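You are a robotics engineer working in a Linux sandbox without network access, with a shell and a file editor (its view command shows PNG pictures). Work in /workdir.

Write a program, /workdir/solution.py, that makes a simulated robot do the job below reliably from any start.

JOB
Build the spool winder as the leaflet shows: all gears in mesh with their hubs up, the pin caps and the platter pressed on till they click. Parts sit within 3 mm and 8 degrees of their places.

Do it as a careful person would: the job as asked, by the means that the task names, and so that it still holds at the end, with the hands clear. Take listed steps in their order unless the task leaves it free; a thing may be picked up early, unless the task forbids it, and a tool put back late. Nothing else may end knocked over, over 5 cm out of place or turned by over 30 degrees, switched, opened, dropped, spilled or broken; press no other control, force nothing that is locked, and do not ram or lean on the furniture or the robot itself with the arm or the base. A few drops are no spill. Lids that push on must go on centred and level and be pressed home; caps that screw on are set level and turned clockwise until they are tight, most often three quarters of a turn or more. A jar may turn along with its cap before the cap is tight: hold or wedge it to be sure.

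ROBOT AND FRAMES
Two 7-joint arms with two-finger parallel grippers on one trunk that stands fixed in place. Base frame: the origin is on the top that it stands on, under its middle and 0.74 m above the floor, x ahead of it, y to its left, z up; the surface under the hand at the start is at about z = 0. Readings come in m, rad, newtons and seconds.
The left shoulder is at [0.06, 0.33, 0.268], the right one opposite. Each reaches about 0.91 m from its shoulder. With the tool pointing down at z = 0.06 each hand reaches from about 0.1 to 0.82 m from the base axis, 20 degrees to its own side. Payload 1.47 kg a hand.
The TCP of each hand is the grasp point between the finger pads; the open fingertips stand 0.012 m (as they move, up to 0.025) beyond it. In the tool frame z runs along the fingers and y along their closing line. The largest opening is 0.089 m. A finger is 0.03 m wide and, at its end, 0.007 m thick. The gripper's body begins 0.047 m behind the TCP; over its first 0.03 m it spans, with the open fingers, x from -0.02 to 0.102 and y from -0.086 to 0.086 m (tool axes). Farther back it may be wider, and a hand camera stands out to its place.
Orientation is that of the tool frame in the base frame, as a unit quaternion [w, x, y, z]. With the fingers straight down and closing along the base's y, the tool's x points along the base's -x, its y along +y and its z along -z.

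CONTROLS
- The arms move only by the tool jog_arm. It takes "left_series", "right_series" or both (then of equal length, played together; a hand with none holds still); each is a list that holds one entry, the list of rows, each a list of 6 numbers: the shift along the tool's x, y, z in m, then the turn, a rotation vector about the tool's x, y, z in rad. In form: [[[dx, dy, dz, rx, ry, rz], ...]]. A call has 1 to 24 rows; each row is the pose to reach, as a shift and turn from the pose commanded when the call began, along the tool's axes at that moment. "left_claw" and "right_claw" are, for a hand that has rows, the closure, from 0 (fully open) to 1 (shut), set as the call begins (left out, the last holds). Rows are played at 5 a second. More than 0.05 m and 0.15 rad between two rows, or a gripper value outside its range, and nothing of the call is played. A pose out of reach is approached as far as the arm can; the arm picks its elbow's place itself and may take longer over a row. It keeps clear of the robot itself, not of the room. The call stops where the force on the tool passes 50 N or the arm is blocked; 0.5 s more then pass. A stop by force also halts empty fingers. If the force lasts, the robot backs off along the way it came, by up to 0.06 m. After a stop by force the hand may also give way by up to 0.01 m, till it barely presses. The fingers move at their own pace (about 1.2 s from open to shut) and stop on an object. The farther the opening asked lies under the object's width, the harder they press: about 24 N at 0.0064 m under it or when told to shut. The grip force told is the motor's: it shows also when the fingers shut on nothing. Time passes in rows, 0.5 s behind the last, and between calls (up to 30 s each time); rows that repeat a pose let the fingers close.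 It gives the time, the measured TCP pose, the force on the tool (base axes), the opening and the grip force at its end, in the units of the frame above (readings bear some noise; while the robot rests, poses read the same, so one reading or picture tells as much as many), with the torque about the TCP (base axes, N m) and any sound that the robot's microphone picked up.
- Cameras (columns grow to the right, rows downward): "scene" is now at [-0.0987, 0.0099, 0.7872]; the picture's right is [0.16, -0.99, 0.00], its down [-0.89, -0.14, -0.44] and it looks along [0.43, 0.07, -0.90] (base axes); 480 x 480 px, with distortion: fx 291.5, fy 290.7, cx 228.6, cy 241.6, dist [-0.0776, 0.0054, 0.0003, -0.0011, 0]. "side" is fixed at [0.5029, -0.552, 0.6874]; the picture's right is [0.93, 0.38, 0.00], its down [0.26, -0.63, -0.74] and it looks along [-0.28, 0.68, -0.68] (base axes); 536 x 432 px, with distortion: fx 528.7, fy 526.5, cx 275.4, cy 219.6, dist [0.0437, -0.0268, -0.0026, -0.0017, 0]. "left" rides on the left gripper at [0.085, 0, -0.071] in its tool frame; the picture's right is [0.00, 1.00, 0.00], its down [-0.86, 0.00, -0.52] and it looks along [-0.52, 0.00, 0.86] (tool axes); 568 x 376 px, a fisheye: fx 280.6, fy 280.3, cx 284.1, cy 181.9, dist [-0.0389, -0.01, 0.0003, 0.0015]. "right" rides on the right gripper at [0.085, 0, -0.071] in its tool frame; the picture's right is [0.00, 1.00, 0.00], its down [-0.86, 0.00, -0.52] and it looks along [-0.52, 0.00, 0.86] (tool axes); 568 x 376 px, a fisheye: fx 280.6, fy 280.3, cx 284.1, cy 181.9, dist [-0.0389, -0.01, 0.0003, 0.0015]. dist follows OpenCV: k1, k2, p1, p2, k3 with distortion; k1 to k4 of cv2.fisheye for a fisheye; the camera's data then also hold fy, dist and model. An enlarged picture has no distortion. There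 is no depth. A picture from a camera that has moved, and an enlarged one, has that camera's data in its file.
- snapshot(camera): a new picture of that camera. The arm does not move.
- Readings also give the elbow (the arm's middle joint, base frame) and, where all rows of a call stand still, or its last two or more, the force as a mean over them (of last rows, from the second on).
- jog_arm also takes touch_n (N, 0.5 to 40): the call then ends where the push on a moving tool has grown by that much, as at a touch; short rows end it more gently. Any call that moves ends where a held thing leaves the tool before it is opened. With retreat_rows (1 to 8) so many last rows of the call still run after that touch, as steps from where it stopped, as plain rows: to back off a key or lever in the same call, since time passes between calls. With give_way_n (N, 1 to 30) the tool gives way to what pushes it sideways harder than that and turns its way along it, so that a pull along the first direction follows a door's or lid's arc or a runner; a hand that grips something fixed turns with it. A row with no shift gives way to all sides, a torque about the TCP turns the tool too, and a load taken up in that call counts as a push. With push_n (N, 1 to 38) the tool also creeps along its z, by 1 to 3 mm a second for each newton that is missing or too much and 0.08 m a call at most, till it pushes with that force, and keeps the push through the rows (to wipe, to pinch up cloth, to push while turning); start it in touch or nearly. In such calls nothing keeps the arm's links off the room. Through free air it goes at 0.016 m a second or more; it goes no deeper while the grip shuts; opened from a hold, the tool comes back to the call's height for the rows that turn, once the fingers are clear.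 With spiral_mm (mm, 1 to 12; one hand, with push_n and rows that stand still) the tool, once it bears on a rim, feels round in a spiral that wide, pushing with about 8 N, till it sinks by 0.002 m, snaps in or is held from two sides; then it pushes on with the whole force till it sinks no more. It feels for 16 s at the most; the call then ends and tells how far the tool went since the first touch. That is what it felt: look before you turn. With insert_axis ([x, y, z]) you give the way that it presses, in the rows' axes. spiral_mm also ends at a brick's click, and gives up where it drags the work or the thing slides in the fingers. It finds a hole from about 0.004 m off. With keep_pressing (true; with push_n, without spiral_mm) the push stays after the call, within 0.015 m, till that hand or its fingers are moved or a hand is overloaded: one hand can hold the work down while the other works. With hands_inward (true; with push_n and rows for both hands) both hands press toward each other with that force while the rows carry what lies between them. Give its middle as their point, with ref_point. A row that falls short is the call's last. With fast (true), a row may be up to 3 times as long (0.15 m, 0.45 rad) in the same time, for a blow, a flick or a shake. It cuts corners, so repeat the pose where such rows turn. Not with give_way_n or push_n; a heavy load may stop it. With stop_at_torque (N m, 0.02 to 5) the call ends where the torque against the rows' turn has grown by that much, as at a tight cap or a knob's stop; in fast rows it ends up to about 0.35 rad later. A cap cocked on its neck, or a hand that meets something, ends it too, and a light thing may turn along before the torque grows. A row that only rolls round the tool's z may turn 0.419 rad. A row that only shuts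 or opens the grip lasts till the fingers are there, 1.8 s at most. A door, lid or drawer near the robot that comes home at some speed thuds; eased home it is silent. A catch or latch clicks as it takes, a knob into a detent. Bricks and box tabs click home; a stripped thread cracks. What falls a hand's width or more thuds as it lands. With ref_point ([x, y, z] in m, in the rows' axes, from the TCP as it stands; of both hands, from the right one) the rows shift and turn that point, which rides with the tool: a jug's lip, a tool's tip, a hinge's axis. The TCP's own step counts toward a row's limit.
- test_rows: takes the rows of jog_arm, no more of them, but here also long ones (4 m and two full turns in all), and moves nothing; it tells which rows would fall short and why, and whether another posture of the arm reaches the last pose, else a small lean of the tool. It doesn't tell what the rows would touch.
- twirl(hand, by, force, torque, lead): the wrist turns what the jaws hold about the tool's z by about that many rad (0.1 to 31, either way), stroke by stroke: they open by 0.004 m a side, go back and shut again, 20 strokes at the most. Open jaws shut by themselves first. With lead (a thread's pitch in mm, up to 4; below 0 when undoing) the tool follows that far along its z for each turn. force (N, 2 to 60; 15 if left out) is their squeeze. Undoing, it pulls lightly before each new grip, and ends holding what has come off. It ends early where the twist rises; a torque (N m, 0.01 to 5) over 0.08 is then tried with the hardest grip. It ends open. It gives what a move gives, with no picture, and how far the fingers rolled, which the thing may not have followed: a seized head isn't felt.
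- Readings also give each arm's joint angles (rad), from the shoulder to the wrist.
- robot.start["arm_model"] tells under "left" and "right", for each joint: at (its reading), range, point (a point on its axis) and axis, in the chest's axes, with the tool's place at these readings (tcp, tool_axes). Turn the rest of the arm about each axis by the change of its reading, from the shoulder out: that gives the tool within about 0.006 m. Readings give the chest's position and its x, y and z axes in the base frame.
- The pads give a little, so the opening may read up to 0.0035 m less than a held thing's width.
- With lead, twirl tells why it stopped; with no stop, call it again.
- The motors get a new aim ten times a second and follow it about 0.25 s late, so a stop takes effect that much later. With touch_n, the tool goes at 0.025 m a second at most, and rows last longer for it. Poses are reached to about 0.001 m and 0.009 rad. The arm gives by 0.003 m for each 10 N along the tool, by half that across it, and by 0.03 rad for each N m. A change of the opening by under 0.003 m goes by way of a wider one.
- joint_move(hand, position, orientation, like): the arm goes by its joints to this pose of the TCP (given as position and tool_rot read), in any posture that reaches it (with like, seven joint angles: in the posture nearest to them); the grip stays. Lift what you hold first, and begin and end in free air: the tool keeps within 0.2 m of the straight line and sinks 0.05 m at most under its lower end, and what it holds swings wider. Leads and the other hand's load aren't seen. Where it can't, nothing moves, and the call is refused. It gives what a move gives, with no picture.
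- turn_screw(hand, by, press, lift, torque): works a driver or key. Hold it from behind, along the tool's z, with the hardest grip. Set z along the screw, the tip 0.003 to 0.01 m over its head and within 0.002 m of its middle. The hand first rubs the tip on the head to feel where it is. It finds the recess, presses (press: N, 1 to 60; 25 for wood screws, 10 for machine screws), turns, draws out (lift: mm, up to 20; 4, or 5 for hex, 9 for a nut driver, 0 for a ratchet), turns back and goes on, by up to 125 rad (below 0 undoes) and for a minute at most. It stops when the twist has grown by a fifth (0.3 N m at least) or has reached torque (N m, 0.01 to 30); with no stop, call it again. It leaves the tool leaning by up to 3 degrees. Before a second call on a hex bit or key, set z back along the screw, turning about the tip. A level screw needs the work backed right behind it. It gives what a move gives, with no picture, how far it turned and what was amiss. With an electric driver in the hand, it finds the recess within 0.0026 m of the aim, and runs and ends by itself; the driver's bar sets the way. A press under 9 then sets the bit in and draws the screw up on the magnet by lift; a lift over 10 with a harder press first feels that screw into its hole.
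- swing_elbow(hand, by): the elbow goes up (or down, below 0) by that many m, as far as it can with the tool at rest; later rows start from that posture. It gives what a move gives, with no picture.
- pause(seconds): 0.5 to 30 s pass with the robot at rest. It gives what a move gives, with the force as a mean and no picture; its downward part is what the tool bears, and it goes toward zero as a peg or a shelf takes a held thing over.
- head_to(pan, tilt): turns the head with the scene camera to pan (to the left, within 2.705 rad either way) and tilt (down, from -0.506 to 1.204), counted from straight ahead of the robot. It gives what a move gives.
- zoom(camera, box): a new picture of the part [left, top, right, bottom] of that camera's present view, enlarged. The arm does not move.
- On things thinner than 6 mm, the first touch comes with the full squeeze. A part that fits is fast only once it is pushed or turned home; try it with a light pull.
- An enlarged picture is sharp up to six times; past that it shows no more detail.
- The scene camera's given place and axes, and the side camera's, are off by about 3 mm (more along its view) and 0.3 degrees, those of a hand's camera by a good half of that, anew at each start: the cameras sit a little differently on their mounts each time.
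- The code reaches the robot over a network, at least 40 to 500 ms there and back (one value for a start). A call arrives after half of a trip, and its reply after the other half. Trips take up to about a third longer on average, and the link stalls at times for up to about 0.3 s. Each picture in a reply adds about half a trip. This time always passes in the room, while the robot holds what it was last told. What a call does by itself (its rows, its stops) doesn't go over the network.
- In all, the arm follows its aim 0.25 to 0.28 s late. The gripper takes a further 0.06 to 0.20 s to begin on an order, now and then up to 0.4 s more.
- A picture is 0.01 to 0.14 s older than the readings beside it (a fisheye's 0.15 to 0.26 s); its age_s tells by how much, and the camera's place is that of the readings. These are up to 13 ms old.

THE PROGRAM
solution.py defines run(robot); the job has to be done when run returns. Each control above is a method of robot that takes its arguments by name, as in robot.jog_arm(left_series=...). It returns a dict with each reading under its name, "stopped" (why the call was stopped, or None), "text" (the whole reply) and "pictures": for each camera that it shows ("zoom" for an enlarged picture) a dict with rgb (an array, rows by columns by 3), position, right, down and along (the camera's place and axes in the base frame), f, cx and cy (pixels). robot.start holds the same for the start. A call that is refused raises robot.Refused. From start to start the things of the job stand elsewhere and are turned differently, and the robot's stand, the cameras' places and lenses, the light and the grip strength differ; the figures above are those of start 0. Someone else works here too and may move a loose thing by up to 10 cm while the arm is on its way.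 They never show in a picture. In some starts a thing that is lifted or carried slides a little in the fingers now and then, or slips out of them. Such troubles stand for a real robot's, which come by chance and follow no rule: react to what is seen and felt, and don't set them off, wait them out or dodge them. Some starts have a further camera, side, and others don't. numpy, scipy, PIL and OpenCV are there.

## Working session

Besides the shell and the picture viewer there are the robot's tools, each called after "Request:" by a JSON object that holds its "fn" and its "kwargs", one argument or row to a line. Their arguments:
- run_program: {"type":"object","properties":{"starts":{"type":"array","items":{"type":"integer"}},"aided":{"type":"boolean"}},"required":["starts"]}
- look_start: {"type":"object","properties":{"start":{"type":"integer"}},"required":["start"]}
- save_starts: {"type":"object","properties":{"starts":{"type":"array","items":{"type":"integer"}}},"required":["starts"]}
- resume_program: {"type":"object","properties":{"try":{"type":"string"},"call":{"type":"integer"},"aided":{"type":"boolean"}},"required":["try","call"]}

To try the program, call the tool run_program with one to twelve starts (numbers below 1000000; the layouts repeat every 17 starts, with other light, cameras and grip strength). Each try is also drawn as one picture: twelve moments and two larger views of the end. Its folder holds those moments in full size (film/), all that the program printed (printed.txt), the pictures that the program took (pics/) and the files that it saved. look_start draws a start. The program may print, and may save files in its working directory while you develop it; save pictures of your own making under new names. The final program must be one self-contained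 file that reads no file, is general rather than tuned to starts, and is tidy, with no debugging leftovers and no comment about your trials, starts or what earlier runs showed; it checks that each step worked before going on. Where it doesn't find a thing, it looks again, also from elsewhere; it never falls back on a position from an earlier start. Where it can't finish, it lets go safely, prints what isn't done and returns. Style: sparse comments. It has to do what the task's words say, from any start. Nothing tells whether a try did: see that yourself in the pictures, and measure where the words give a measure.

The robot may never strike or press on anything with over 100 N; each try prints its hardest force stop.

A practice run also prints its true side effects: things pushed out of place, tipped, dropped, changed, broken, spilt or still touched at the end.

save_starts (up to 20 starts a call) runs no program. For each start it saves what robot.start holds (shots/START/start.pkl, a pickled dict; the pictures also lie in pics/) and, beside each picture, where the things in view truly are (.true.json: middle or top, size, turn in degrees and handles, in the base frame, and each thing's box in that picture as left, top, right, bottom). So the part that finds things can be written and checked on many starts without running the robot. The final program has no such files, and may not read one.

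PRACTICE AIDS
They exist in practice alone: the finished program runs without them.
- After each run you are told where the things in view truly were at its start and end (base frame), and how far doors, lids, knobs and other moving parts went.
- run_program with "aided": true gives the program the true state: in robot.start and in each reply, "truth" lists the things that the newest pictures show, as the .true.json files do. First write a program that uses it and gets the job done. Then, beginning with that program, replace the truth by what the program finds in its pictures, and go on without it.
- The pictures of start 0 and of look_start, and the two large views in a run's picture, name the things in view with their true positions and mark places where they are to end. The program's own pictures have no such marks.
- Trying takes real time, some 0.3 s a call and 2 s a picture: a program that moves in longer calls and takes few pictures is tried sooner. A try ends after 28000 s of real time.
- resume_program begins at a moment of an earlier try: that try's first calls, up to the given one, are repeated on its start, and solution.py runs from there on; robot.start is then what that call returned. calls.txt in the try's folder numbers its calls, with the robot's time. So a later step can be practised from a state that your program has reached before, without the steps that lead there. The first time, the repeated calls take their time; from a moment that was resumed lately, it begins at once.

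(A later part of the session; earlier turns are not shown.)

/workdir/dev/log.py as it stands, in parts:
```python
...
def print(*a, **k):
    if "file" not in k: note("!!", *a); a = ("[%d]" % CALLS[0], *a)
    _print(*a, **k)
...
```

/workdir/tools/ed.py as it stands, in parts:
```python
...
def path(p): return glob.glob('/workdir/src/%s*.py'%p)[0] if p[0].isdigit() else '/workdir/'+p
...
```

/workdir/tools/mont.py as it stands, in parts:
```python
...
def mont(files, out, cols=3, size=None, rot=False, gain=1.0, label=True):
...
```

Request:
{"fn": "run_program", "kwargs": {
  "starts": [167,168,169,170,171,172,173,174,175,176,177,178]
}}

```text
start 167: the program ran to its end; ended at 550 s after 425 calls; force stops 0; side effects: none; picture: runs/033_start167/film.png
truly, at the start (base frame, m): winder base middle [0.388, 0.145, 0.041], turned 33.0 degrees; sun gear middle [0.098, 0.008, 0.01], turned 115.0 degrees; bronze bush middle [0.253, -0.098, 0.01], turned -126.0 degrees; planet gear middle [0.25, 0.089, 0.01], turned -56.0 degrees; bronze bush middle [0.302, -0.002, 0.01], turned -158.0 degrees; planet gear middle [0.158, 0.081, 0.01], turned 140.0 degrees; bronze bush middle [0.216, -0.094, 0.01], turned -22.0 degrees; planet gear middle [0.193, -0.016, 0.01], turned -136.0 degrees; ring gear middle [0.188, 0.223, 0.017], turned 50.0 degrees; pin cap middle [0.392, -0.077, 0.006], turned -10.0 degrees; pin cap middle [0.444, -0.033, 0.006], turned 7.0 degrees; pin cap middle [0.29, -0.099, 0.006], turned -1.0 degrees; spool platter middle [0.388, 0.423, 0.024], turned 44.0 degrees; radio module middle [0.403, -0.282, 0.019], turned -96.0 degrees; relay middle [0.403, -0.339, 0.012], turned -83.0 degrees; spool winder leaflet middle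 [0.652, 0.173, 0.133], turned -90.0 degrees
truly, at the end (base frame, m): winder base middle [0.389, 0.145, 0.041], turned 33.0 degrees; sun gear middle [0.386, 0.149, 0.064], turned 81.0 degrees; bronze bush middle [0.37, 0.174, 0.064], turned 176.0 degrees; planet gear middle [0.37, 0.174, 0.064], turned 0.0 degrees; bronze bush middle [0.373, 0.122, 0.064], turned 42.0 degrees; planet gear middle [0.373, 0.123, 0.064], turned 31.0 degrees; bronze bush middle [0.416, 0.151, 0.064], turned -17.0 degrees; planet gear middle [0.416, 0.151, 0.064], turned 0.0 degrees; ring gear middle [0.386, 0.149, 0.071], turned -63.0 degrees; pin cap middle [0.416, 0.151, 0.08], turned 37.0 degrees; pin cap middle [0.373, 0.122, 0.08], turned 28.0 degrees; pin cap middle [0.37, 0.174, 0.08], turned -31.0 degrees; spool platter middle [0.386, 0.149, 0.106], turned -26.0 degrees
pin cap: the left arm met something

start 168: the program ran to its end; ended at 513 s after 312 calls; force stops 0; side effects: none; picture: runs/033_start168/film.png
truly, at the start (base frame, m): winder base middle [0.203, 0.172, 0.041], turned -149.0 degrees; sun gear middle [0.309, -0.049, 0.01], turned -27.0 degrees; bronze bush middle [0.514, -0.114, 0.01], turned -14.0 degrees; planet gear middle [0.475, -0.028, 0.01], turned 114.0 degrees; bronze bush middle [0.297, 0.03, 0.01], turned -13.0 degrees; planet gear middle [0.435, 0.066, 0.01], turned -37.0 degrees; bronze bush middle [0.224, -0.022, 0.01], turned 148.0 degrees; planet gear middle [0.351, -0.183, 0.01], turned -3.0 degrees; ring gear middle [0.209, 0.371, 0.017], turned 121.0 degrees; pin cap middle [0.355, 0.099, 0.006], turned 41.0 degrees; pin cap middle [0.231, 0.019, 0.006], turned -138.0 degrees; pin cap middle [0.153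, -0.047, 0.006], turned 26.0 degrees; spool platter middle [0.424, 0.368, 0.024], turned 140.0 degrees; spool winder leaflet middle [0.642, 0.161, 0.133], turned -90.0 degrees; radio module middle [0.403, -0.282, 0.019], turned -96.0 degrees
truly, at the end (base frame, m): winder base middle [0.203, 0.173, 0.041], turned -149.0 degrees; sun gear middle [0.206, 0.168, 0.064], turned -136.0 degrees; bronze bush middle [0.221, 0.144, 0.064], turned 16.0 degrees; planet gear middle [0.221, 0.144, 0.064], turned -55.0 degrees; bronze bush middle [0.176, 0.168, 0.064], turned 48.0 degrees; planet gear middle [0.176, 0.168, 0.064], turned -147.0 degrees; bronze bush middle [0.221, 0.195, 0.064], turned 136.0 degrees; planet gear middle [0.221, 0.195, 0.064], turned 93.0 degrees; ring gear middle [0.206, 0.168, 0.071], turned 77.0 degrees; pin cap middle [0.221, 0.143, 0.08], turned -168.0 degrees; pin cap middle [0.176, 0.168, 0.08], turned -108.0 degrees; pin cap middle [0.22, 0.195, 0.08], turned -123.0 degrees; spool platter middle [0.206, 0.168, 0.106], turned -29.0 degrees

start 169: the program ran to its end; ended at 469 s after 324 calls; force stops 0; side effects: none; picture: runs/033_start169/film.png
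truly, at the start (base frame, m): winder base middle [0.288, 0.14, 0.041], turned 18.0 degrees; sun gear middle [0.466, 0.079, 0.01], turned 102.0 degrees; bronze bush middle [0.422, 0.195, 0.01], turned -122.0 degrees; planet gear middle [0.475, 0.163, 0.01], turned -12.0 degrees; bronze bush middle [0.41, 0.144, 0.01], turned -54.0 degrees; planet gear middle [0.428, -0.18, 0.01], turned 21.0 degrees; bronze bush middle [0.224, -0.169, 0.01], turned 110.0 degrees; planet gear middle [0.127, -0.031, 0.01], turned 74.0 degrees; ring gear middle [0.196, 0.424, 0.017], turned 100.0 degrees; pin cap middle [0.354, 0.284, 0.006], turned -135.0 degrees; pin cap middle [0.333, -0.057, 0.006], turned 124.0 degrees; pin cap middle [0.422, -0.092, 0.006], turned -107.0 degrees; spool platter middle [0.386, 0.397, 0.024], turned -122.0 degrees; spool winder leaflet middle [0.634, 0.123, 0.133], turned -91.0 degrees; radio module middle [0.403, -0.282, 0.019], turned -96.0 degrees
truly, at the end (base frame, m): winder base middle [0.288, 0.141, 0.041], turned 18.0 degrees; sun gear middle [0.287, 0.145, 0.064], turned -87.0 degrees; bronze bush middle [0.317, 0.139, 0.064], turned -149.0 degrees; planet gear middle [0.317, 0.139, 0.064], turned -73.0 degrees; bronze bush middle [0.267, 0.123, 0.064], turned -21.0 degrees; planet gear middle [0.268, 0.123, 0.064], turned 22.0 degrees; bronze bush middle [0.278, 0.174, 0.064], turned -70.0 degrees; planet gear middle [0.278, 0.174, 0.064], turned 13.0 degrees; ring gear middle [0.288, 0.145, 0.071], turned -27.0 degrees; pin cap middle [0.278, 0.174, 0.08], turned -102.0 degrees; pin cap middle [0.267, 0.123, 0.08], turned -158.0 degrees; pin cap middle [0.316, 0.139, 0.08], turned -44.0 degrees; spool platter middle [0.288, 0.145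, 0.106], turned -162.0 degrees
sun gear: the sun gear is no longer where it was

start 170: the program ran to its end; ended at 525 s after 337 calls; force stops 0; side effects: none; picture: runs/033_start170/film.png
truly, at the start (base frame, m): winder base middle [0.309, 0.028, 0.041], turned 131.0 degrees; sun gear middle [0.227, -0.131, 0.01], turned 107.0 degrees; bronze bush middle [0.146, -0.238, 0.01], turned -35.0 degrees; planet gear middle [0.451, 0.047, 0.01], turned -19.0 degrees; bronze bush middle [0.118, 0.001, 0.01], turned -107.0 degrees; planet gear middle [0.233, -0.227, 0.01], turned 93.0 degrees; bronze bush middle [0.227, 0.208, 0.01], turned 23.0 degrees; planet gear middle [0.365, -0.154, 0.01], turned -165.0 degrees; ring gear middle [0.133, 0.212, 0.017], turned 8.0 degrees; pin cap middle [0.129, -0.043, 0.006], turned -74.0 degrees; pin cap middle [0.181, -0.032, 0.006], turned 52.0 degrees; pin cap middle [0.412, 0.158, 0.006], turned 168.0 degrees; spool platter middle [0.365, 0.301, 0.024], turned -1.0 degrees; spool winder leaflet middle [0.592, 0.111, 0.133], turned -90.0 degrees
truly, at the end (base frame, m): winder base middle [0.31, 0.028, 0.041], turned 131.0 degrees; sun gear middle [0.306, 0.024, 0.064], turned 116.0 degrees; bronze bush middle [0.3, 0.054, 0.064], turned 50.0 degrees; planet gear middle [0.284, 0.005, 0.064], turned -48.0 degrees; bronze bush middle [0.284, 0.005, 0.064], turned -66.0 degrees; planet gear middle [0.335, 0.015, 0.064], turned 161.0 degrees; bronze bush middle [0.335, 0.015, 0.064], turned -14.0 degrees; planet gear middle [0.301, 0.053, 0.064], turned -140.0 degrees; ring gear middle [0.306, 0.025, 0.071], turned -24.0 degrees; pin cap middle [0.3, 0.054, 0.08], turned -138.0 degrees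; pin cap middle [0.283, 0.005, 0.08], turned 31.0 degrees; pin cap middle [0.334, 0.015, 0.08], turned 89.0 degrees; spool platter middle [0.306, 0.025, 0.106], turned -48.0 degrees

start 171: the program ran to its end; ended at 628 s after 376 calls; force stops 0; side effects: none; picture: runs/033_start171/film.png
truly, at the start (base frame, m): winder base middle [0.377, 0.386, 0.041], turned 5.0 degrees; sun gear middle [0.414, 0.105, 0.01], turned 70.0 degrees; bronze bush middle [0.392, 0.181, 0.01], turned 150.0 degrees; planet gear middle [0.112, 0.121, 0.01], turned -112.0 degrees; bronze bush middle [0.21, 0.322, 0.01], turned 104.0 degrees; planet gear middle [0.495, 0.34, 0.01], turned 22.0 degrees; bronze bush middle [0.212, 0.354, 0.01], turned 127.0 degrees; planet gear middle [0.456, 0.233, 0.01], turned 5.0 degrees; ring gear middle [0.165, 0.486, 0.017], turned -38.0 degrees; pin cap middle [0.173, 0.212, 0.006], turned -63.0 degrees; pin cap middle [0.31, 0.147, 0.006], turned -5.0 degrees; pin cap middle [0.279, 0.096, 0.006], turned 142.0 degrees; spool platter middle [0.369, 0.588, 0.024], turned -61.0 degrees; radio module middle [0.403, -0.082, 0.019], turned -96.0 degrees; relay middle [0.403, -0.139, 0.012], turned -83.0 degrees; blade fuse middle [0.403, -0.199, 0.014], turned -90.0 degrees
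truly, at the end (base frame, m): winder base middle [0.378, 0.386, 0.041], turned 5.0 degrees; sun gear middle [0.378, 0.391, 0.064], turned 80.0 degrees; bronze bush middle [0.405, 0.378, 0.064], turned -174.0 degrees; planet gear middle [0.354, 0.374, 0.064], turned -55.0 degrees; bronze bush middle [0.353, 0.374, 0.064], turned -72.0 degrees; planet gear middle [0.405, 0.378, 0.064], turned 125.0 degrees; bronze bush middle [0.375, 0.421, 0.064], turned 130.0 degrees; planet gear middle [0.375, 0.421, 0.064], turned 65.0 degrees; ring gear middle [0.377, 0.391, 0.071], turned -170.0 degrees; pin cap middle [0.353, 0.374, 0.08], turned 47.0 degrees; pin cap middle [0.375, 0.421, 0.08], turned -16.0 degrees; pin cap middle [0.405, 0.378, 0.08], turned -170.0 degrees; spool platter middle [0.377, 0.391, 0.106], turned -54.0 degrees

start 172: the program ran to its end; ended at 612 s after 433 calls; force stops 0; side effects: none; picture: runs/033_start172/film.png
truly, at the start (base frame, m): winder base middle [0.289, 0.177, 0.041], turned -178.0 degrees; sun gear middle [0.252, -0.09, 0.01], turned -147.0 degrees; bronze bush middle [0.216, -0.041, 0.01], turned -75.0 degrees; planet gear middle [0.405, -0.179, 0.01], turned -16.0 degrees; bronze bush middle [0.372, 0.037, 0.01], turned -81.0 degrees; planet gear middle [0.162, 0.177, 0.01], turned 7.0 degrees; bronze bush middle [0.588, -0.086, 0.01], turned -6.0 degrees; planet gear middle [0.431, 0.008, 0.01], turned 7.0 degrees; ring gear middle [0.219, 0.37, 0.017], turned 126.0 degrees; pin cap middle [0.419, 0.073, 0.006], turned 53.0 degrees; pin cap middle [0.357, -0.083, 0.006], turned 104.0 degrees; pin cap middle [0.224, 0.063, 0.006], turned -67.0 degrees; spool platter middle [0.38, 0.367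, 0.024], turned -169.0 degrees; spool winder leaflet middle [0.636, 0.156, 0.133], turned -88.0 degrees; radio module middle [0.403, -0.282, 0.019], turned -96.0 degrees; relay middle [0.403, -0.339, 0.012], turned -83.0 degrees
truly, at the end (base frame, m): winder base middle [0.289, 0.177, 0.041], turned -178.0 degrees; sun gear middle [0.29, 0.172, 0.064], turned -83.0 degrees; bronze bush middle [0.314, 0.188, 0.064], turned -151.0 degrees; planet gear middle [0.291, 0.143, 0.064], turned 136.0 degrees; bronze bush middle [0.291, 0.142, 0.064], turned -137.0 degrees; planet gear middle [0.263, 0.186, 0.064], turned 162.0 degrees; bronze bush middle [0.263, 0.186, 0.064], turned 90.0 degrees; planet gear middle [0.314, 0.188, 0.064], turned 105.0 degrees; ring gear middle [0.29, 0.173, 0.071], turned 61.0 degrees; pin cap middle [0.315, 0.188, 0.08], turned -3.0 degrees; pin cap middle [0.291, 0.142, 0.08], turned -105.0 degrees; pin cap middle [0.263, 0.186, 0.08], turned -18.0 degrees; spool platter middle [0.29, 0.173, 0.106], turned -177.0 degrees
bush: the bush is no longer where it was
ring gear: the ring gear did not go on

start 173: the program ran to its end; ended at 502 s after 310 calls; force stops 0; side effects: none; picture: runs/033_start173/film.png
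truly, at the start (base frame, m): winder base middle [0.145, -0.087, 0.041], turned 172.0 degrees; sun gear middle [0.575, -0.157, 0.01], turned -114.0 degrees; bronze bush middle [0.393, 0.054, 0.01], turned -136.0 degrees; planet gear middle [0.335, 0.203, 0.01], turned -61.0 degrees; bronze bush middle [0.235, 0.116, 0.01], turned 161.0 degrees; planet gear middle [0.395, -0.214, 0.01], turned -137.0 degrees; bronze bush middle [0.241, -0.265, 0.01], turned -67.0 degrees; planet gear middle [0.325, -0.019, 0.01], turned -161.0 degrees; ring gear middle [0.274, 0.346, 0.017], turned 145.0 degrees; pin cap middle [0.379, 0.091, 0.006], turned -35.0 degrees; pin cap middle [0.433, 0.065, 0.006], turned -35.0 degrees; pin cap middle [0.452, 0.006, 0.006], turned -146.0 degrees; spool platter middle [0.444, 0.323, 0.024], turned 162.0 degrees; radio module middle [0.403, -0.332, 0.019], turned -96.0 degrees; spool winder leaflet middle [0.647, 0.106, 0.133], turned -88.0 degrees; relay middle [0.403, -0.389, 0.012], turned -83.0 degrees
truly, at the end (base frame, m): winder base middle [0.145, -0.087, 0.041], turned 172.0 degrees; sun gear middle [0.144, -0.092, 0.064], turned 6.0 degrees; bronze bush middle [0.14, -0.122, 0.064], turned -177.0 degrees; planet gear middle [0.12, -0.074, 0.064], turned 174.0 degrees; bronze bush middle [0.12, -0.073, 0.064], turned 46.0 degrees; planet gear middle [0.172, -0.082, 0.064], turned 142.0 degrees; bronze bush middle [0.172, -0.081, 0.064], turned 26.0 degrees; planet gear middle [0.14, -0.123, 0.064], turned -128.0 degrees; ring gear middle [0.144, -0.093, 0.071], turned 97.0 degrees; pin cap middle [0.12, -0.074, 0.08], turned -134.0 degrees; pin cap middle [0.14, -0.122, 0.08], turned 17.0 degrees; pin cap middle [0.172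, -0.081, 0.08], turned 118.0 degrees; spool platter middle [0.144, -0.093, 0.106], turned 51.0 degrees
planet gear: the left arm declines the way

start 174: the program ran to its end; ended at 682 s after 353 calls; force stops 0; side effects: none; picture: runs/033_start174/film.png
truly, at the start (base frame, m): winder base middle [0.328, 0.158, 0.041], turned -81.0 degrees; sun gear middle [0.481, 0.236, 0.01], turned 153.0 degrees; bronze bush middle [0.175, 0.183, 0.01], turned -143.0 degrees; planet gear middle [0.206, -0.046, 0.01], turned 133.0 degrees; bronze bush middle [0.464, 0.015, 0.01], turned 126.0 degrees; planet gear middle [0.452, -0.175, 0.01], turned 75.0 degrees; bronze bush middle [0.484, 0.117, 0.01], turned -127.0 degrees; planet gear middle [0.328, 0.029, 0.01], turned -60.0 degrees; ring gear middle [0.195, 0.425, 0.017], turned -16.0 degrees; pin cap middle [0.233, 0.262, 0.006], turned 8.0 degrees; pin cap middle [0.481, 0.062, 0.006], turned 52.0 degrees; pin cap middle [0.445, 0.141, 0.006], turned 17.0 degrees; spool platter middle [0.423, 0.375, 0.024], turned 66.0 degrees; spool winder leaflet middle [0.642, 0.161, 0.133], turned -90.0 degrees
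truly, at the end (base frame, m): winder base middle [0.328, 0.158, 0.041], turned -81.0 degrees; sun gear middle [0.333, 0.159, 0.064], turned -125.0 degrees; bronze bush middle [0.363, 0.164, 0.064], turned 165.0 degrees; planet gear middle [0.315, 0.182, 0.064], turned 38.0 degrees; bronze bush middle [0.314, 0.183, 0.064], turned -160.0 degrees; planet gear middle [0.363, 0.164, 0.064], turned 98.0 degrees; bronze bush middle [0.323, 0.131, 0.064], turned 169.0 degrees; planet gear middle [0.323, 0.131, 0.064], turned 73.0 degrees; ring gear middle [0.335, 0.159, 0.071], turned -86.0 degrees; pin cap middle [0.314, 0.182, 0.08], turned 29.0 degrees; pin cap middle [0.323, 0.131, 0.08], turned 102.0 degrees; pin cap middle [0.363, 0.164, 0.08], turned 28.0 degrees; spool platter middle [0.335, 0.159, 0.106], turned 40.0 degrees
pin cap: the pin cap slipped out of the fingers

start 175: the program ran to its end; ended at 659 s after 389 calls; force stops 0; side effects: none; picture: runs/033_start175/film.png
truly, at the start (base frame, m): winder base middle [0.394, 0.329, 0.041], turned -82.0 degrees; sun gear middle [0.386, 0.135, 0.01], turned 166.0 degrees; bronze bush middle [0.356, 0.074, 0.01], turned 100.0 degrees; planet gear middle [0.268, 0.318, 0.01], turned 76.0 degrees; bronze bush middle [0.233, 0.148, 0.01], turned 69.0 degrees; planet gear middle [0.181, 0.171, 0.01], turned -77.0 degrees; bronze bush middle [0.32, 0.107, 0.01], turned 53.0 degrees; planet gear middle [0.452, 0.039, 0.01], turned 40.0 degrees; ring gear middle [0.084, 0.493, 0.017], turned 129.0 degrees; pin cap middle [0.168, 0.263, 0.006], turned -96.0 degrees; pin cap middle [0.083, 0.176, 0.006], turned 58.0 degrees; pin cap middle [0.285, 0.151, 0.006], turned -71.0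 degrees; spool platter middle [0.36, 0.529, 0.024], turned 164.0 degrees; spool winder leaflet middle [0.592, 0.311, 0.133], turned -90.0 degrees; radio module middle [0.353, -0.132, 0.019], turned -96.0 degrees; relay middle [0.353, -0.189, 0.012], turned -83.0 degrees
truly, at the end (base frame, m): winder base middle [0.395, 0.329, 0.041], turned -82.0 degrees; sun gear middle [0.4, 0.33, 0.064], turned -121.0 degrees; bronze bush middle [0.389, 0.302, 0.064], turned -151.0 degrees; planet gear middle [0.382, 0.353, 0.064], turned 122.0 degrees; bronze bush middle [0.381, 0.353, 0.064], turned -148.0 degrees; planet gear middle [0.389, 0.303, 0.064], turned 33.0 degrees; bronze bush middle [0.429, 0.334, 0.064], turned 63.0 degrees; planet gear middle [0.429, 0.334, 0.064], turned -54.0 degrees; ring gear middle [0.399, 0.33, 0.071], turned 82.0 degrees; pin cap middle [0.381, 0.353, 0.08], turned 139.0 degrees; pin cap middle [0.429, 0.334, 0.08], turned 171.0 degrees; pin cap middle [0.388, 0.302, 0.08], turned -92.0 degrees; spool platter middle [0.399, 0.33, 0.106], turned 158.0 degrees

start 176: the program ran to its end; ended at 614 s after 376 calls; force stops 0; side effects: none; picture: runs/033_start176/film.png
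truly, at the start (base frame, m): winder base middle [0.392, 0.183, 0.041], turned -90.0 degrees; sun gear middle [0.589, -0.16, 0.01], turned -133.0 degrees; bronze bush middle [0.498, 0.047, 0.01], turned -11.0 degrees; planet gear middle [0.453, -0.038, 0.01], turned 43.0 degrees; bronze bush middle [0.06, 0.072, 0.01], turned 10.0 degrees; planet gear middle [0.347, -0.005, 0.01], turned 173.0 degrees; bronze bush middle [0.241, -0.061, 0.01], turned 16.0 degrees; planet gear middle [0.235, 0.206, 0.01], turned -100.0 degrees; ring gear middle [0.236, 0.397, 0.017], turned 116.0 degrees; pin cap middle [0.398, -0.071, 0.006], turned -39.0 degrees; pin cap middle [0.228, 0.058, 0.006], turned 2.0 degrees; pin cap middle [0.306, -0.078, 0.006], turned -138.0 degrees; spool platter middle [0.414, 0.374, 0.024], turned -81.0 degrees; spool winder leaflet middle [0.64, 0.176, 0.133], turned -86.0 degrees; radio module middle [0.403, -0.282, 0.019], turned -96.0 degrees; relay middle [0.403, -0.339, 0.012], turned -83.0 degrees
truly, at the end (base frame, m): winder base middle [0.393, 0.183, 0.041], turned -90.0 degrees; sun gear middle [0.398, 0.183, 0.064], turned -76.0 degrees; bronze bush middle [0.428, 0.183, 0.064], turned -82.0 degrees; planet gear middle [0.383, 0.157, 0.064], turned 57.0 degrees; bronze bush middle [0.383, 0.209, 0.064], turned 28.0 degrees; planet gear middle [0.428, 0.183, 0.064], turned 59.0 degrees; bronze bush middle [0.382, 0.157, 0.064], turned 132.0 degrees; planet gear middle [0.383, 0.21, 0.064], turned -90.0 degrees; ring gear middle [0.397, 0.183, 0.071], turned 34.0 degrees; pin cap middle [0.428, 0.183, 0.08], turned 7.0 degrees; pin cap middle [0.383, 0.209, 0.08], turned 47.0 degrees; pin cap middle [0.382, 0.157, 0.08], turned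 -49.0 degrees; spool platter middle [0.397, 0.183, 0.106], turned -90.0 degrees
bush: the bush slipped out of the fingers
bush: the left arm met something
bush: the right arm met something
bush: the right arm met something

start 177: the program ran to its end; ended at 618 s after 380 calls; force stops 0; side effects: none; picture: runs/033_start177/film.png
truly, at the start (base frame, m): winder base middle [0.209, 0.162, 0.041], turned 172.0 degrees; sun gear middle [0.311, -0.259, 0.01], turned -169.0 degrees; bronze bush middle [0.372, 0.028, 0.01], turned -141.0 degrees; planet gear middle [0.084, -0.01, 0.01], turned -15.0 degrees; bronze bush middle [0.298, -0.208, 0.01], turned -114.0 degrees; planet gear middle [0.311, 0.0, 0.01], turned 81.0 degrees; bronze bush middle [0.388, 0.166, 0.01], turned 119.0 degrees; planet gear middle [0.331, 0.189, 0.01], turned -144.0 degrees; ring gear middle [0.241, 0.37, 0.017], turned 127.0 degrees; pin cap middle [0.332, -0.164, 0.006], turned 99.0 degrees; pin cap middle [0.094, 0.153, 0.006], turned 103.0 degrees; pin cap middle [0.229, 0.021, 0.006], turned -133.0 degrees; spool platter middle [0.398, 0.294, 0.024], turned 90.0 degrees; spool winder leaflet middle [0.592, 0.111, 0.133], turned -90.0 degrees; radio module middle [0.353, -0.332, 0.019], turned -96.0 degrees
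truly, at the end (base frame, m): winder base middle [0.209, 0.162, 0.041], turned 172.0 degrees; sun gear middle [0.208, 0.158, 0.064], turned -113.0 degrees; bronze bush middle [0.204, 0.128, 0.064], turned -178.0 degrees; planet gear middle [0.185, 0.176, 0.064], turned -128.0 degrees; bronze bush middle [0.184, 0.176, 0.064], turned -152.0 degrees; planet gear middle [0.204, 0.128, 0.064], turned -125.0 degrees; bronze bush middle [0.236, 0.169, 0.064], turned 98.0 degrees; planet gear middle [0.236, 0.169, 0.064], turned -124.0 degrees; ring gear middle [0.209, 0.158, 0.071], turned -172.0 degrees; pin cap middle [0.236, 0.169, 0.08], turned 78.0 degrees; pin cap middle [0.184, 0.176, 0.08], turned -114.0 degrees; pin cap middle [0.204, 0.127, 0.08], turned 9.0 degrees; spool platter middle [0.209, 0.158, 0.106], turned 52.0 degrees
platter: the platter is no longer where it was

start 178: the program ran to its end; ended at 2620 s after 1708 calls; force stops 0; side effects: none; picture: runs/033_start178/film.png
truly, at the start (base frame, m): winder base middle [0.226, 0.372, 0.041], turned -150.0 degrees; sun gear middle [0.064, 0.144, 0.01], turned 164.0 degrees; bronze bush middle [0.405, 0.082, 0.01], turned 6.0 degrees; planet gear middle [0.365, 0.197, 0.01], turned -80.0 degrees; bronze bush middle [0.358, 0.291, 0.01], turned -25.0 degrees; planet gear middle [0.442, 0.267, 0.01], turned 167.0 degrees; bronze bush middle [0.515, 0.357, 0.01], turned -53.0 degrees; planet gear middle [0.176, 0.083, 0.01], turned 138.0 degrees; ring gear middle [0.232, 0.582, 0.017], turned 21.0 degrees; pin cap middle [0.264, 0.203, 0.006], turned -28.0 degrees; pin cap middle [0.475, 0.175, 0.006], turned 9.0 degrees; pin cap middle [0.428, 0.157, 0.006], turned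 126.0 degrees; spool platter middle [0.435, 0.505, 0.024], turned 107.0 degrees; radio module middle [0.403, -0.082, 0.019], turned -96.0 degrees; relay middle [0.403, -0.139, 0.012], turned -83.0 degrees; blade fuse middle [0.403, -0.199, 0.014], turned -90.0 degrees
truly, at the end (base frame, m): winder base middle [0.406, 0.201, 0.041], turned -154.0 degrees; sun gear middle [0.408, 0.197, 0.064], turned -20.0 degrees; bronze bush middle [0.739, 0.244, 0.009], turned 91.0 degrees; planet gear middle [0.422, 0.17, 0.064], turned 28.0 degrees; bronze bush middle [0.422, 0.17, 0.064], turned 14.0 degrees; planet gear middle [0.425, 0.22, 0.064], turned 146.0 degrees; bronze bush middle [0.379, 0.198, 0.064], turned -166.0 degrees; planet gear middle [0.379, 0.198, 0.064], turned -91.0 degrees; ring gear middle [0.232, 0.582, 0.017], turned 21.0 degrees; pin cap middle [0.708, 0.075, 0.009], turned 72.0 degrees; pin cap middle [0.422, 0.17, 0.08], turned -7.0 degrees; pin cap middle [0.425, 0.222, 0.08], turned 167.0 degrees; spool platter middle [0.435, 0.505, 0.024], turned 107.0 degrees
bush: the bush slipped out of the fingers
bush: the bush is no longer where it was
bush: the bush is no longer where it was
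bush: no bush was found
bush: no hand can get at the place
bush: the bush is no longer where it was
bush: no bush was found
bush: the bush is no longer where it was
pin cap: the pin cap slipped out of the fingers
pin cap: the pin cap slipped out of the fingers
pin cap: the pin cap slipped out of the fingers
pin cap: no pin cap was found
pin cap: the pin cap is no longer where it was
pin cap: no pin cap was found
pin cap: no pin cap was found
pin cap: the pin cap is no longer where it was
not done: 1 x pin cap
not done: 1 x ring gear
not done: 1 x platter
```

View /workdir/runs/033_start178/film.png

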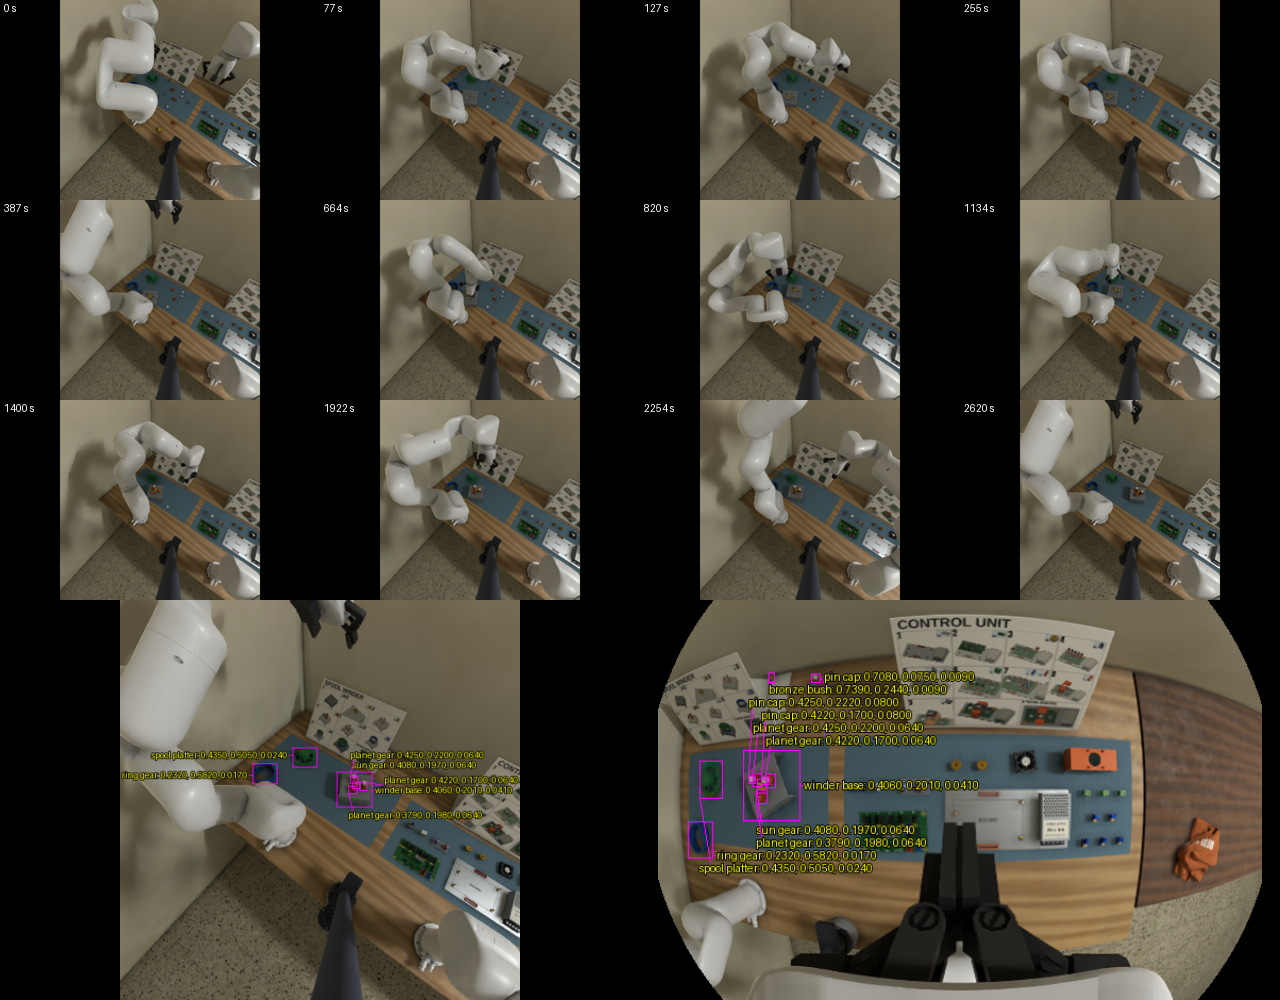

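```bash
cd /workdir; ls runs/033_start178; ls runs/033_start178/pics | wc -l; head -c 3000 runs/033_start178/calls.txt; cat tools/lib.py | head -60; cat tools/mont.py
```

```text
calls.txt
film
film.png
pics
printed.txt
solution.py
2404
1 2.3 s joint_move
2 3.4 s joint_move
3 5.4 s joint_move
4 9.1 s joint_move
5 9.3 s zoom
6 9.7 s zoom
7 10.3 s zoom
8 10.9 s zoom
9 11.3 s zoom
10 11.9 s zoom
11 12.5 s zoom
12 12.9 s zoom
13 13.4 s zoom
14 14.0 s zoom
15 14.4 s zoom
16 15.1 s zoom
17 15.7 s zoom
18 16.2 s zoom
19 16.8 s zoom
20 17.2 s zoom
21 17.7 s zoom
22 18.1 s zoom
23 18.4 s zoom
24 18.8 s zoom
25 19.4 s zoom
26 20.3 s zoom
27 24.3 s joint_move
28 25.6 s joint_move
29 28.1 s joint_move
30 29.4 s joint_move
31 29.6 s zoom
32 33.5 s jog_arm
33 33.7 s zoom
34 35.9 s jog_arm
35 37.4 s jog_arm
36 37.7 s zoom
37 40.5 s jog_arm
38 43.8 s joint_move
39 46.9 s jog_arm
40 50.2 s jog_arm
41 51.4 s jog_arm
42 53.1 s jog_arm
43 55.0 s jog_arm
44 58.0 s joint_move
45 60.5 s joint_move
46 60.7 s zoom
47 63.9 s jog_arm
48 64.1 s zoom
49 66.5 s jog_arm
50 67.8 s jog_arm
51 68.0 s zoom
52 70.9 s jog_arm
53 72.4 s joint_move
54 73.8 s joint_move
55 75.3 s joint_move
56 76.6 s joint_move
57 78.0 s joint_move
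58 79.3 s joint_move
59 80.7 s joint_move
60 80.9 s zoom
61 81.8 s zoom
62 84.7 s jog_arm
63 85.0 s zoom
64 86.0 s zoom
65 87.4 s jog_arm
66 91.0 s jog_arm
67 92.1 s jog_arm
68 93.9 s jog_arm
69 95.4 s jog_arm
70 95.7 s zoom
71 98.5 s joint_move
72 99.9 s joint_move
73 101.3 s joint_move
74 102.8 s joint_move
75 104.1 s joint_move
76 105.5 s joint_move
77 106.9 s joint_move
78 107.1 s zoom
79 109.7 s jog_arm
80 109.9 s zoom
81 111.9 s jog_arm
82 113.5 s jog_arm
83 113.7 s zoom
84 116.1 s jog_arm
85 117.9 s joint_move
86 119.3 s joint_move
87 120.8 s joint_move
88 123.1 s joint_move
89 124.0 s joint_move
90 126.7 s joint_move
91 128.1 s joint_move
92 129.4 s joint_move
93 132.0 s jog_arm
94 136.5 s jog_arm
95 138.1 s jog_arm
96 139.8 s jog_arm
97 141.9 s jog_arm
98 143.6 s joint_move
99 143.8 s zoom
100 144.5 s zoom
101 146.1 s zoom
102 148.6 s joint_move
103 148.8 s zoom
104 149.4 s zoom
105 151.0 s zoom
106 154.7 s joint_move
107 158.5 s joint_move
108 158.8 s zoom
109 162.5 s joint_move
110 164.4 s joint_move
111 164.6 s zoom
112 165.4 s zoom
113 171.2 s joint_move
114 171.5 s zoom
115 174.1 s jog_arm
116 174.3 s zoom
117 176.3 s jog_arm
118 177.7 s jog_arm
119 177.9 s zoom
120 180.3 s jog_arm
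121 182.2 s joint_move
122 183.6 s joint_move
123 184.9 s joint_move
124 186.3 s joint_move
125 187.8 s joint_move
126 189.2 s joint_move
127 190.6 s joint_move
128 190.8 s zoom
129 191.3 s zoom
130 194.0 s jog_arm
131 194.3 s zoom
132 194.8 s zoom
133 196.3 s jog_arm
134 201.1 s jog_arm
135 202.4 s jog_arm
136 204.2 s jog_arm
137 205.7 s jog_arm
138 205.9 s zoom
139 208.3 s joint_move
140 209.6 s joint_move
141 211.0 s joint_move
142 212.4 s joint_move
143 213.7 s joint_move
144 215.1 s joint_move
145 216.5 s joint_move
146 216.7 s zoom
147 219.4 s jog_arm
148 219.6 s zoom
149 221.6 s jog_arm
150 223.1 s jog_arm
151 223.4 s zoom
152 225.8 s jog_arm
153 227.4 s joint_move
154 228.8 s joint_move
155 230.1 s joint_move
156 231.4 s joint_move
157 232.9 s joint_move
158 234.2 s joint_move
159 235.6 s joimport sys,pickle,glob,time; sys.path[:0]=['/workdir/tools']
exec(compile(''.join(open(f).read() for f in sorted(glob.glob('/workdir/src/*.py'))),'/workdir/solution.py','exec'))
from mont import mont
from lay import truth
np.set_printoptions(precision=2,suppress=True,linewidth=190)
def ps(p): return "(%.1f %.1f %.1f y%.1f t%.1f)" % (*(origin(p) * 1e3), np.degrees(yaw_of(p)), np.degrees(tilt_of(p)))
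def folder(run):
    """'s24' = newest try on start 24; 13 or '13' = run 13; '18s24' = both"""
    a,_,b=str(run).partition('s')
    return sorted(glob.glob('/workdir/runs/%s_start%s'%('%03d'%int(a) if a else '*',b or '*')))[-1]
def views(run):
    V={}
    for v in pickle.load(open(folder(run)+'/views.pkl','rb')):
        V[v['call']]=v
    return V
def mkview(v):
    SH={s.name:s for s in (BASE,SUN,BUSH,PLANET,CAP,RING,PLATTER)}
    def sh(n,r):
        if n in SH: return SH[n]
        half=r/MM-30; return Shape("fingers",[Block([(half + x, y, z) for x, z in ((0.5, -1), (10, -1), (24, 60), (0.5, 60)) for y in (-15, 15)], 2)],[(half+30,60)],(0,0,0))
    return View(dict(v,rgb=cv2.imdecode(v['png'],1)[...,::-1]),v['pose'],[(sh(n,r),p) for n,r,p in v['screens']])
NAMES = {"winder base": BASE, "sun gear": SUN, "bronze bush": BUSH, "planet gear": PLANET, "pin cap": CAP, "ring gear": RING, "spool platter": PLATTER}
def true_parts(s):
    return [(NAMES[t['name']],upright([*t['centre'][:2],0],np.radians(t['yaw']-90))@shift(-X*.0045*(t['name']=='winder base'))) for t in truth(s%17) if t['name'] in NAMES]
import sys, cv2, numpy as np
def mont(files, out, cols=3, size=None, rot=False, gain=1.0, label=True):
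    ims=[]
    for f in files:
        im=cv2.imread(f) if isinstance(f,str) else f
        if rot: im=im[::-1,::-1].copy()
        if size: im=cv2.resize(im,(size,int(size*im.shape[0]/im.shape[1])),interpolation=cv2.INTER_AREA if size<im.shape[1] else cv2.INTER_CUBIC)
        im=np.clip(im.astype(float)*gain,0,255).astype(np.uint8)
        if label and isinstance(f,str): cv2.putText(im,f[-28:],(3,12),0,0.4,(0,255,255),1)
        ims.append(im)
    h=max(i.shape[0] for i in ims); w=max(i.shape[1] for i in ims)
    rows=(len(ims)+cols-1)//cols
    M=np.zeros((rows*h,cols*w,3),np.uint8)
    for k,i in enumerate(ims):
        M[k//cols*h:k//cols*h+i.shape[0],k%cols*w:k%cols*w+i.shape[1]]=i
    cv2.imwrite(out,M)
if __name__=="__main__":
    import argparse
    p=argparse.ArgumentParser(); p.add_argument('files',nargs='+'); p.add_argument('-o',default='/workdir/v/m.png'); p.add_argument('-c',type=int,default=3); p.add_argument('-s',type=int); p.add_argument('-r',action='store_true'); p.add_argument('-g',type=float,default=1.0)
    a=p.parse_args(); mont(a.files,a.o,a.c,a.s,a.r,a.g)
```

```bash
cd /workdir && python3 - <<'E'
L=[l.split() for l in open('runs/033_start178/calls.txt')]
out=[];prev=None
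for n,t,_,k in L:
    c={'joint_move':'J','jog_arm':'g','zoom':'z'}.get(k,k)
    if c!=prev and c=='J': out.append(' %s(%ds)'%(n,float(t)))
    out.append(c); prev=c
print(''.join(out))
E
ls runs/033_start178/pics | head -8; cat runs/033_start178/pics/$(ls runs/033_start178/pics | grep json | sed -n 10p)
```

```text
 1(2s)JJJJzzzzzzzzzzzzzzzzzzzzzz 27(24s)JJJJzgzggzg 38(43s)Jggggg 44(58s)JJzgzggzg 53(72s)JJJJJJJzzgzzgggggz 71(98s)JJJJJJJzgzggzg 85(117s)JJJJJJJJggggg 98(143s)Jzzz 102(148s)Jzzz 106(154s)JJz 109(162s)JJzz 113(171s)Jzgzggzg 121(182s)JJJJJJJzzgzzgggggz 139(208s)JJJJJJJzgzggzg 153(227s)JJJJJJJzzgzzgggggz 171(253s)JJJJJJJzzzzzzzzzzzzzzzzzzzzzzzzzzzzzzzzzzzzzzzzzzzzzzzzzzzzzzzzzzzzzzzzzzzzz 247(304s)Jggzzzzzzzzzzzzzzzzzzzzzzzzzzzzzzzzzzzzzzzzzzzzzzzzzzzzzz 304(347s)Jzzzzzzzzzzzzzzzzzzzzzzzzzzzzzzzzzzzzzzzzzzzzzzzzzzzzzz 359(384s)Jggzzzzzzzzzzzzzzzzzzzzzzzzzzzzzzzzzzzzzzzzzzzzzzzzzzzzzzzzzzzzzzzzzzzzz 431(435s)Jzzzzzz 438(461s)Jzzzzzzz 446(502s)Jzzzz 451(521s)Jzzzzzz 458(543s)Jzzzz 463(564s)JJzzzzz 470(591s)JJz 473(599s)Jzzz 477(606s)JJJz 481(614s)Jzzzzzz 488(649s)JJJJJJJzggggggzzzzzzzzzzz 513(681s)Jzggggggzz 523(700s)JJJJJJJJzggzzzzzzzzzzzzzzzzzzzzzzzzzzzzzzzzzzzzzzzzzzzzzzzzzzzzzzzzzzzzzzzzzzzzzzzz 606(756s)Jggzzzzzzzzzzzzzzzzzzzzzzzzzzzzzzzzzzzzzzzzzzzzzzzzzzzzzzzzzzzzzzzzz 674(803s)JJzzzzzz 682(841s)JJzzzz 688(861s)JJzzz 693(876s)JJzzzzzz 701(907s)Jzzz 705(924s)JJzzz 710(943s)JJz 713(951s)Jzzz 717(959s)JJJz 721(965s)Jzzzzzz 728(1008s)Jzggggggzzzzzzzzzzzzzzzzzzzzzzzzzzzzzzzzzzzzzzzzzzzzzzzzzzzzzzzzzzzzzzzzzzzzzzzzzz 810(1066s)Jggzzzzzzzzzzzzzzzzzzzzzzzzzzzzzzzzzzzzzzzzzzzzzzzzzzzzzzzzzzzz 873(1112s)Jzzz 877(1133s)Jzgzgggg 885(1148s)Jggggg 891(1162s)JJJJzz 897(1173s)JJJzgzggzzz 908(1189s)Jzgzggzg 916(1200s)JJJJJJJzzgzzgggggz 934(1227s)JJJJJJJzgzggzg 948(1249s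)Jzzgzzgggggz 960(1269s)Jzgzggzg 968(1283s)Jzzgzzgggggz 980(1304s)Jzgzggzg 988(1316s)JJJJJJJzzgzzgggggz 1006(1346s)JJJJJJJzgzggzg 1020(1367s)Jzzgzzggggggz 1033(1389s)Jzgzggzg 1041(1404s)Jggggg 1047(1418s)Jzz 1050(1426s)JJzgzggggggggg 1064(1452s)JJzz 1068(1465s)Jzgzgggg 1076(1481s)JJggggg 1083(1497s)Jzzz 1087(1510s)JJJzgzgggg 1097(1532s)Jggggg 1103(1546s)JJzz 1107(1553s)Jzgzggzg 1115(1565s)Jzzgzzggggggggz 1130(1588s)Jzgzggzg 1138(1599s)JJJJg 1143(1606s)JJJJzzzzz 1152(1621s)Jzzzzzz 1159(1642s)Jzzz 1163(1649s)Jzz 1166(1653s)Jzzzzzz 1173(1685s)Jzzzzzz 1180(1720s)Jzzz 1184(1731s)JJJJJz 1190(1744s)Jz 1192(1747s)JJJJzzz 1199(1760s)JJJz 1203(1768s)JJzggggggzzzzzzzzzzzzzzzzzzzzzzzzzzzzzzzzzzzzzzzzzzzzzzzzzz 1262(1811s)Jggzzzzzzzzzzzzzzzzzzzzzzzzzzzzzzzzzzzzzzzzzzzzzzzzzzzzz 1318(1842s)Jzz 1321(1848s)Jzzzzzz 1328(1879s)Jzzz 1332(1887s)JJJz 1336(1895s)JJJzzzz 1343(1921s)JJzzzzz 1350(1951s)JJz 1353(1958s)JJz 1356(1965s)JJzzzz 1362(1983s)Jzggggg 1369(2006s)Jzz 1372(2009s)Jz 1374(2012s)Jzz 1377(2020s)Jzzzzzz 1384(2057s)Jzzzz 1389(2075s)Jz 1391(2079s)Jzzzzzzz 1399(2114s)Jzzzzzzz 1407(2147s)Jzzzzzz 1414(2176s)Jzzzzzz 1421(2198s)Jzz 1424(2206s)JJzzzzzz 1432(2237s)Jzzz 1436(2248s)JJJzzz 1442(2261s)JJz 1445(2270s)JJz 1448(2279s)JJz 1451(2288s)Jzggggggzzzzzzzzzzzzzzzzzzzzzzzzzzzzzzzzzzzzzzzzzzzzzz 1505(2334s)Jggzzzzzzzzzzzzzzzzzzzzzzzzzzzzzzzzzzzzzzzzzzz 1551(2359s)Jzz 1554(2369s)Jzzzzzzz 1562(2399s)JJzzzz 1568(2422s)Jz 1570(2426s)JJJzzzz 1577(2451s)JJJJJJJJz 1586(2469s)JJz 1589(2474s)JJz 1592(2480s)Jzzzzzzzzzzzzzzzzzzzzzzzzzzzzzzzzzzzzzzz 1632(2504s)Jggzzzzzzzzzzzzzzzzzzzzzzzzzzzzzzzzzzzzzzzzzzzzz 1680(2528s)Jzz 1683(2535s)Jzzzzzzz 1691(2559s)JJzzz 1696(2576s)JJz 1699(2583s)Jzzzzzz 1706(2615s)Jz 1708(2620s)J
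000_left.json
000_left.png
000_right.json
000_right.png
000_scene.json
000_scene.png
000_side.json
000_side.png
{"position": [-0.1073, 0.0404, 0.7913], "right": [0.6083, -0.7937, 0.0], "down": [-0.6888, -0.528, -0.4968], "along": [0.3943, 0.3022, -0.8679], "f": 2343.4, "cx": -155.3, "cy": 504.7, "age_s": 0.031}
```

```bash
cd /workdir && cat > tools/pc.py <<'E'
"""pc.py RUN calls... -> montage of the program's own zooms (no log build needed)"""
import sys,glob,cv2,json
sys.path[:0]=['/workdir/tools']
from mont import mont
def folder(run):
    a,_,b=str(run).partition('s')
    return sorted(glob.glob('/workdir/runs/%s_start%s'%('%03d'%int(a) if a else '*',b or '*')))[-1]
def pics(run):
    F=folder(run)
    Z=[int(l.split()[0]) for l in open(F+'/calls.txt') if l.split()[-1]=='zoom']
    P=sorted(glob.glob(F+'/pics/*zoom*.png'),key=lambda p:int(p.split('/')[-1].split('_')[0]))
    assert len(P)==len(Z),(len(P),len(Z))
    return dict(zip(Z,P))
if __name__=='__main__':
    P=pics(sys.argv[1]); ims=[]
    for c in sys.argv[2:]:
        im=cv2.imread(P[int(c)]); h,w=im.shape[:2]; s=330/max(h,w); im=cv2.resize(im,None,fx=s,fy=s,interpolation=cv2.INTER_AREA)
        im=cv2.convertScaleAbs(im,alpha=1.4)
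        cv2.putText(im,c,(3,16),0,0.6,(0,255,255),2); ims.append(im)
    mont(ims,'/workdir/v/m.png',4)
E
python3 tools/pc.py 33s178 78 80 83 99 103 114 138 146 170 495 514 531
```

```text
(no output)
```

View /workdir/v/m.png

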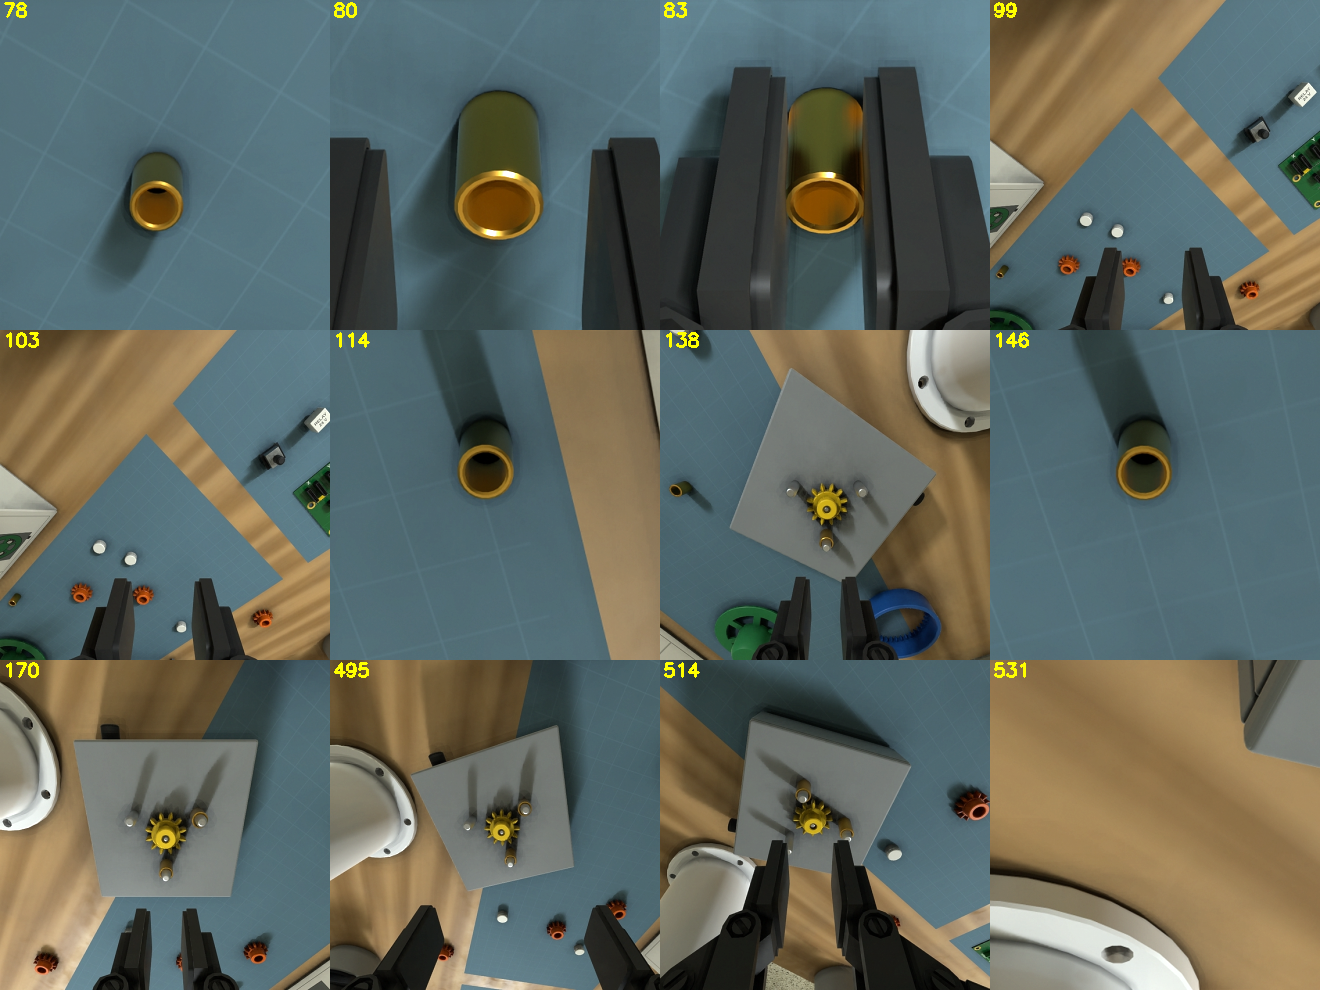

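```bash
cd /workdir && python3 tools/pc.py 33s178 874 878 880 896 900 902 909 911 914 924 927 933
```

```text
(no output)
```

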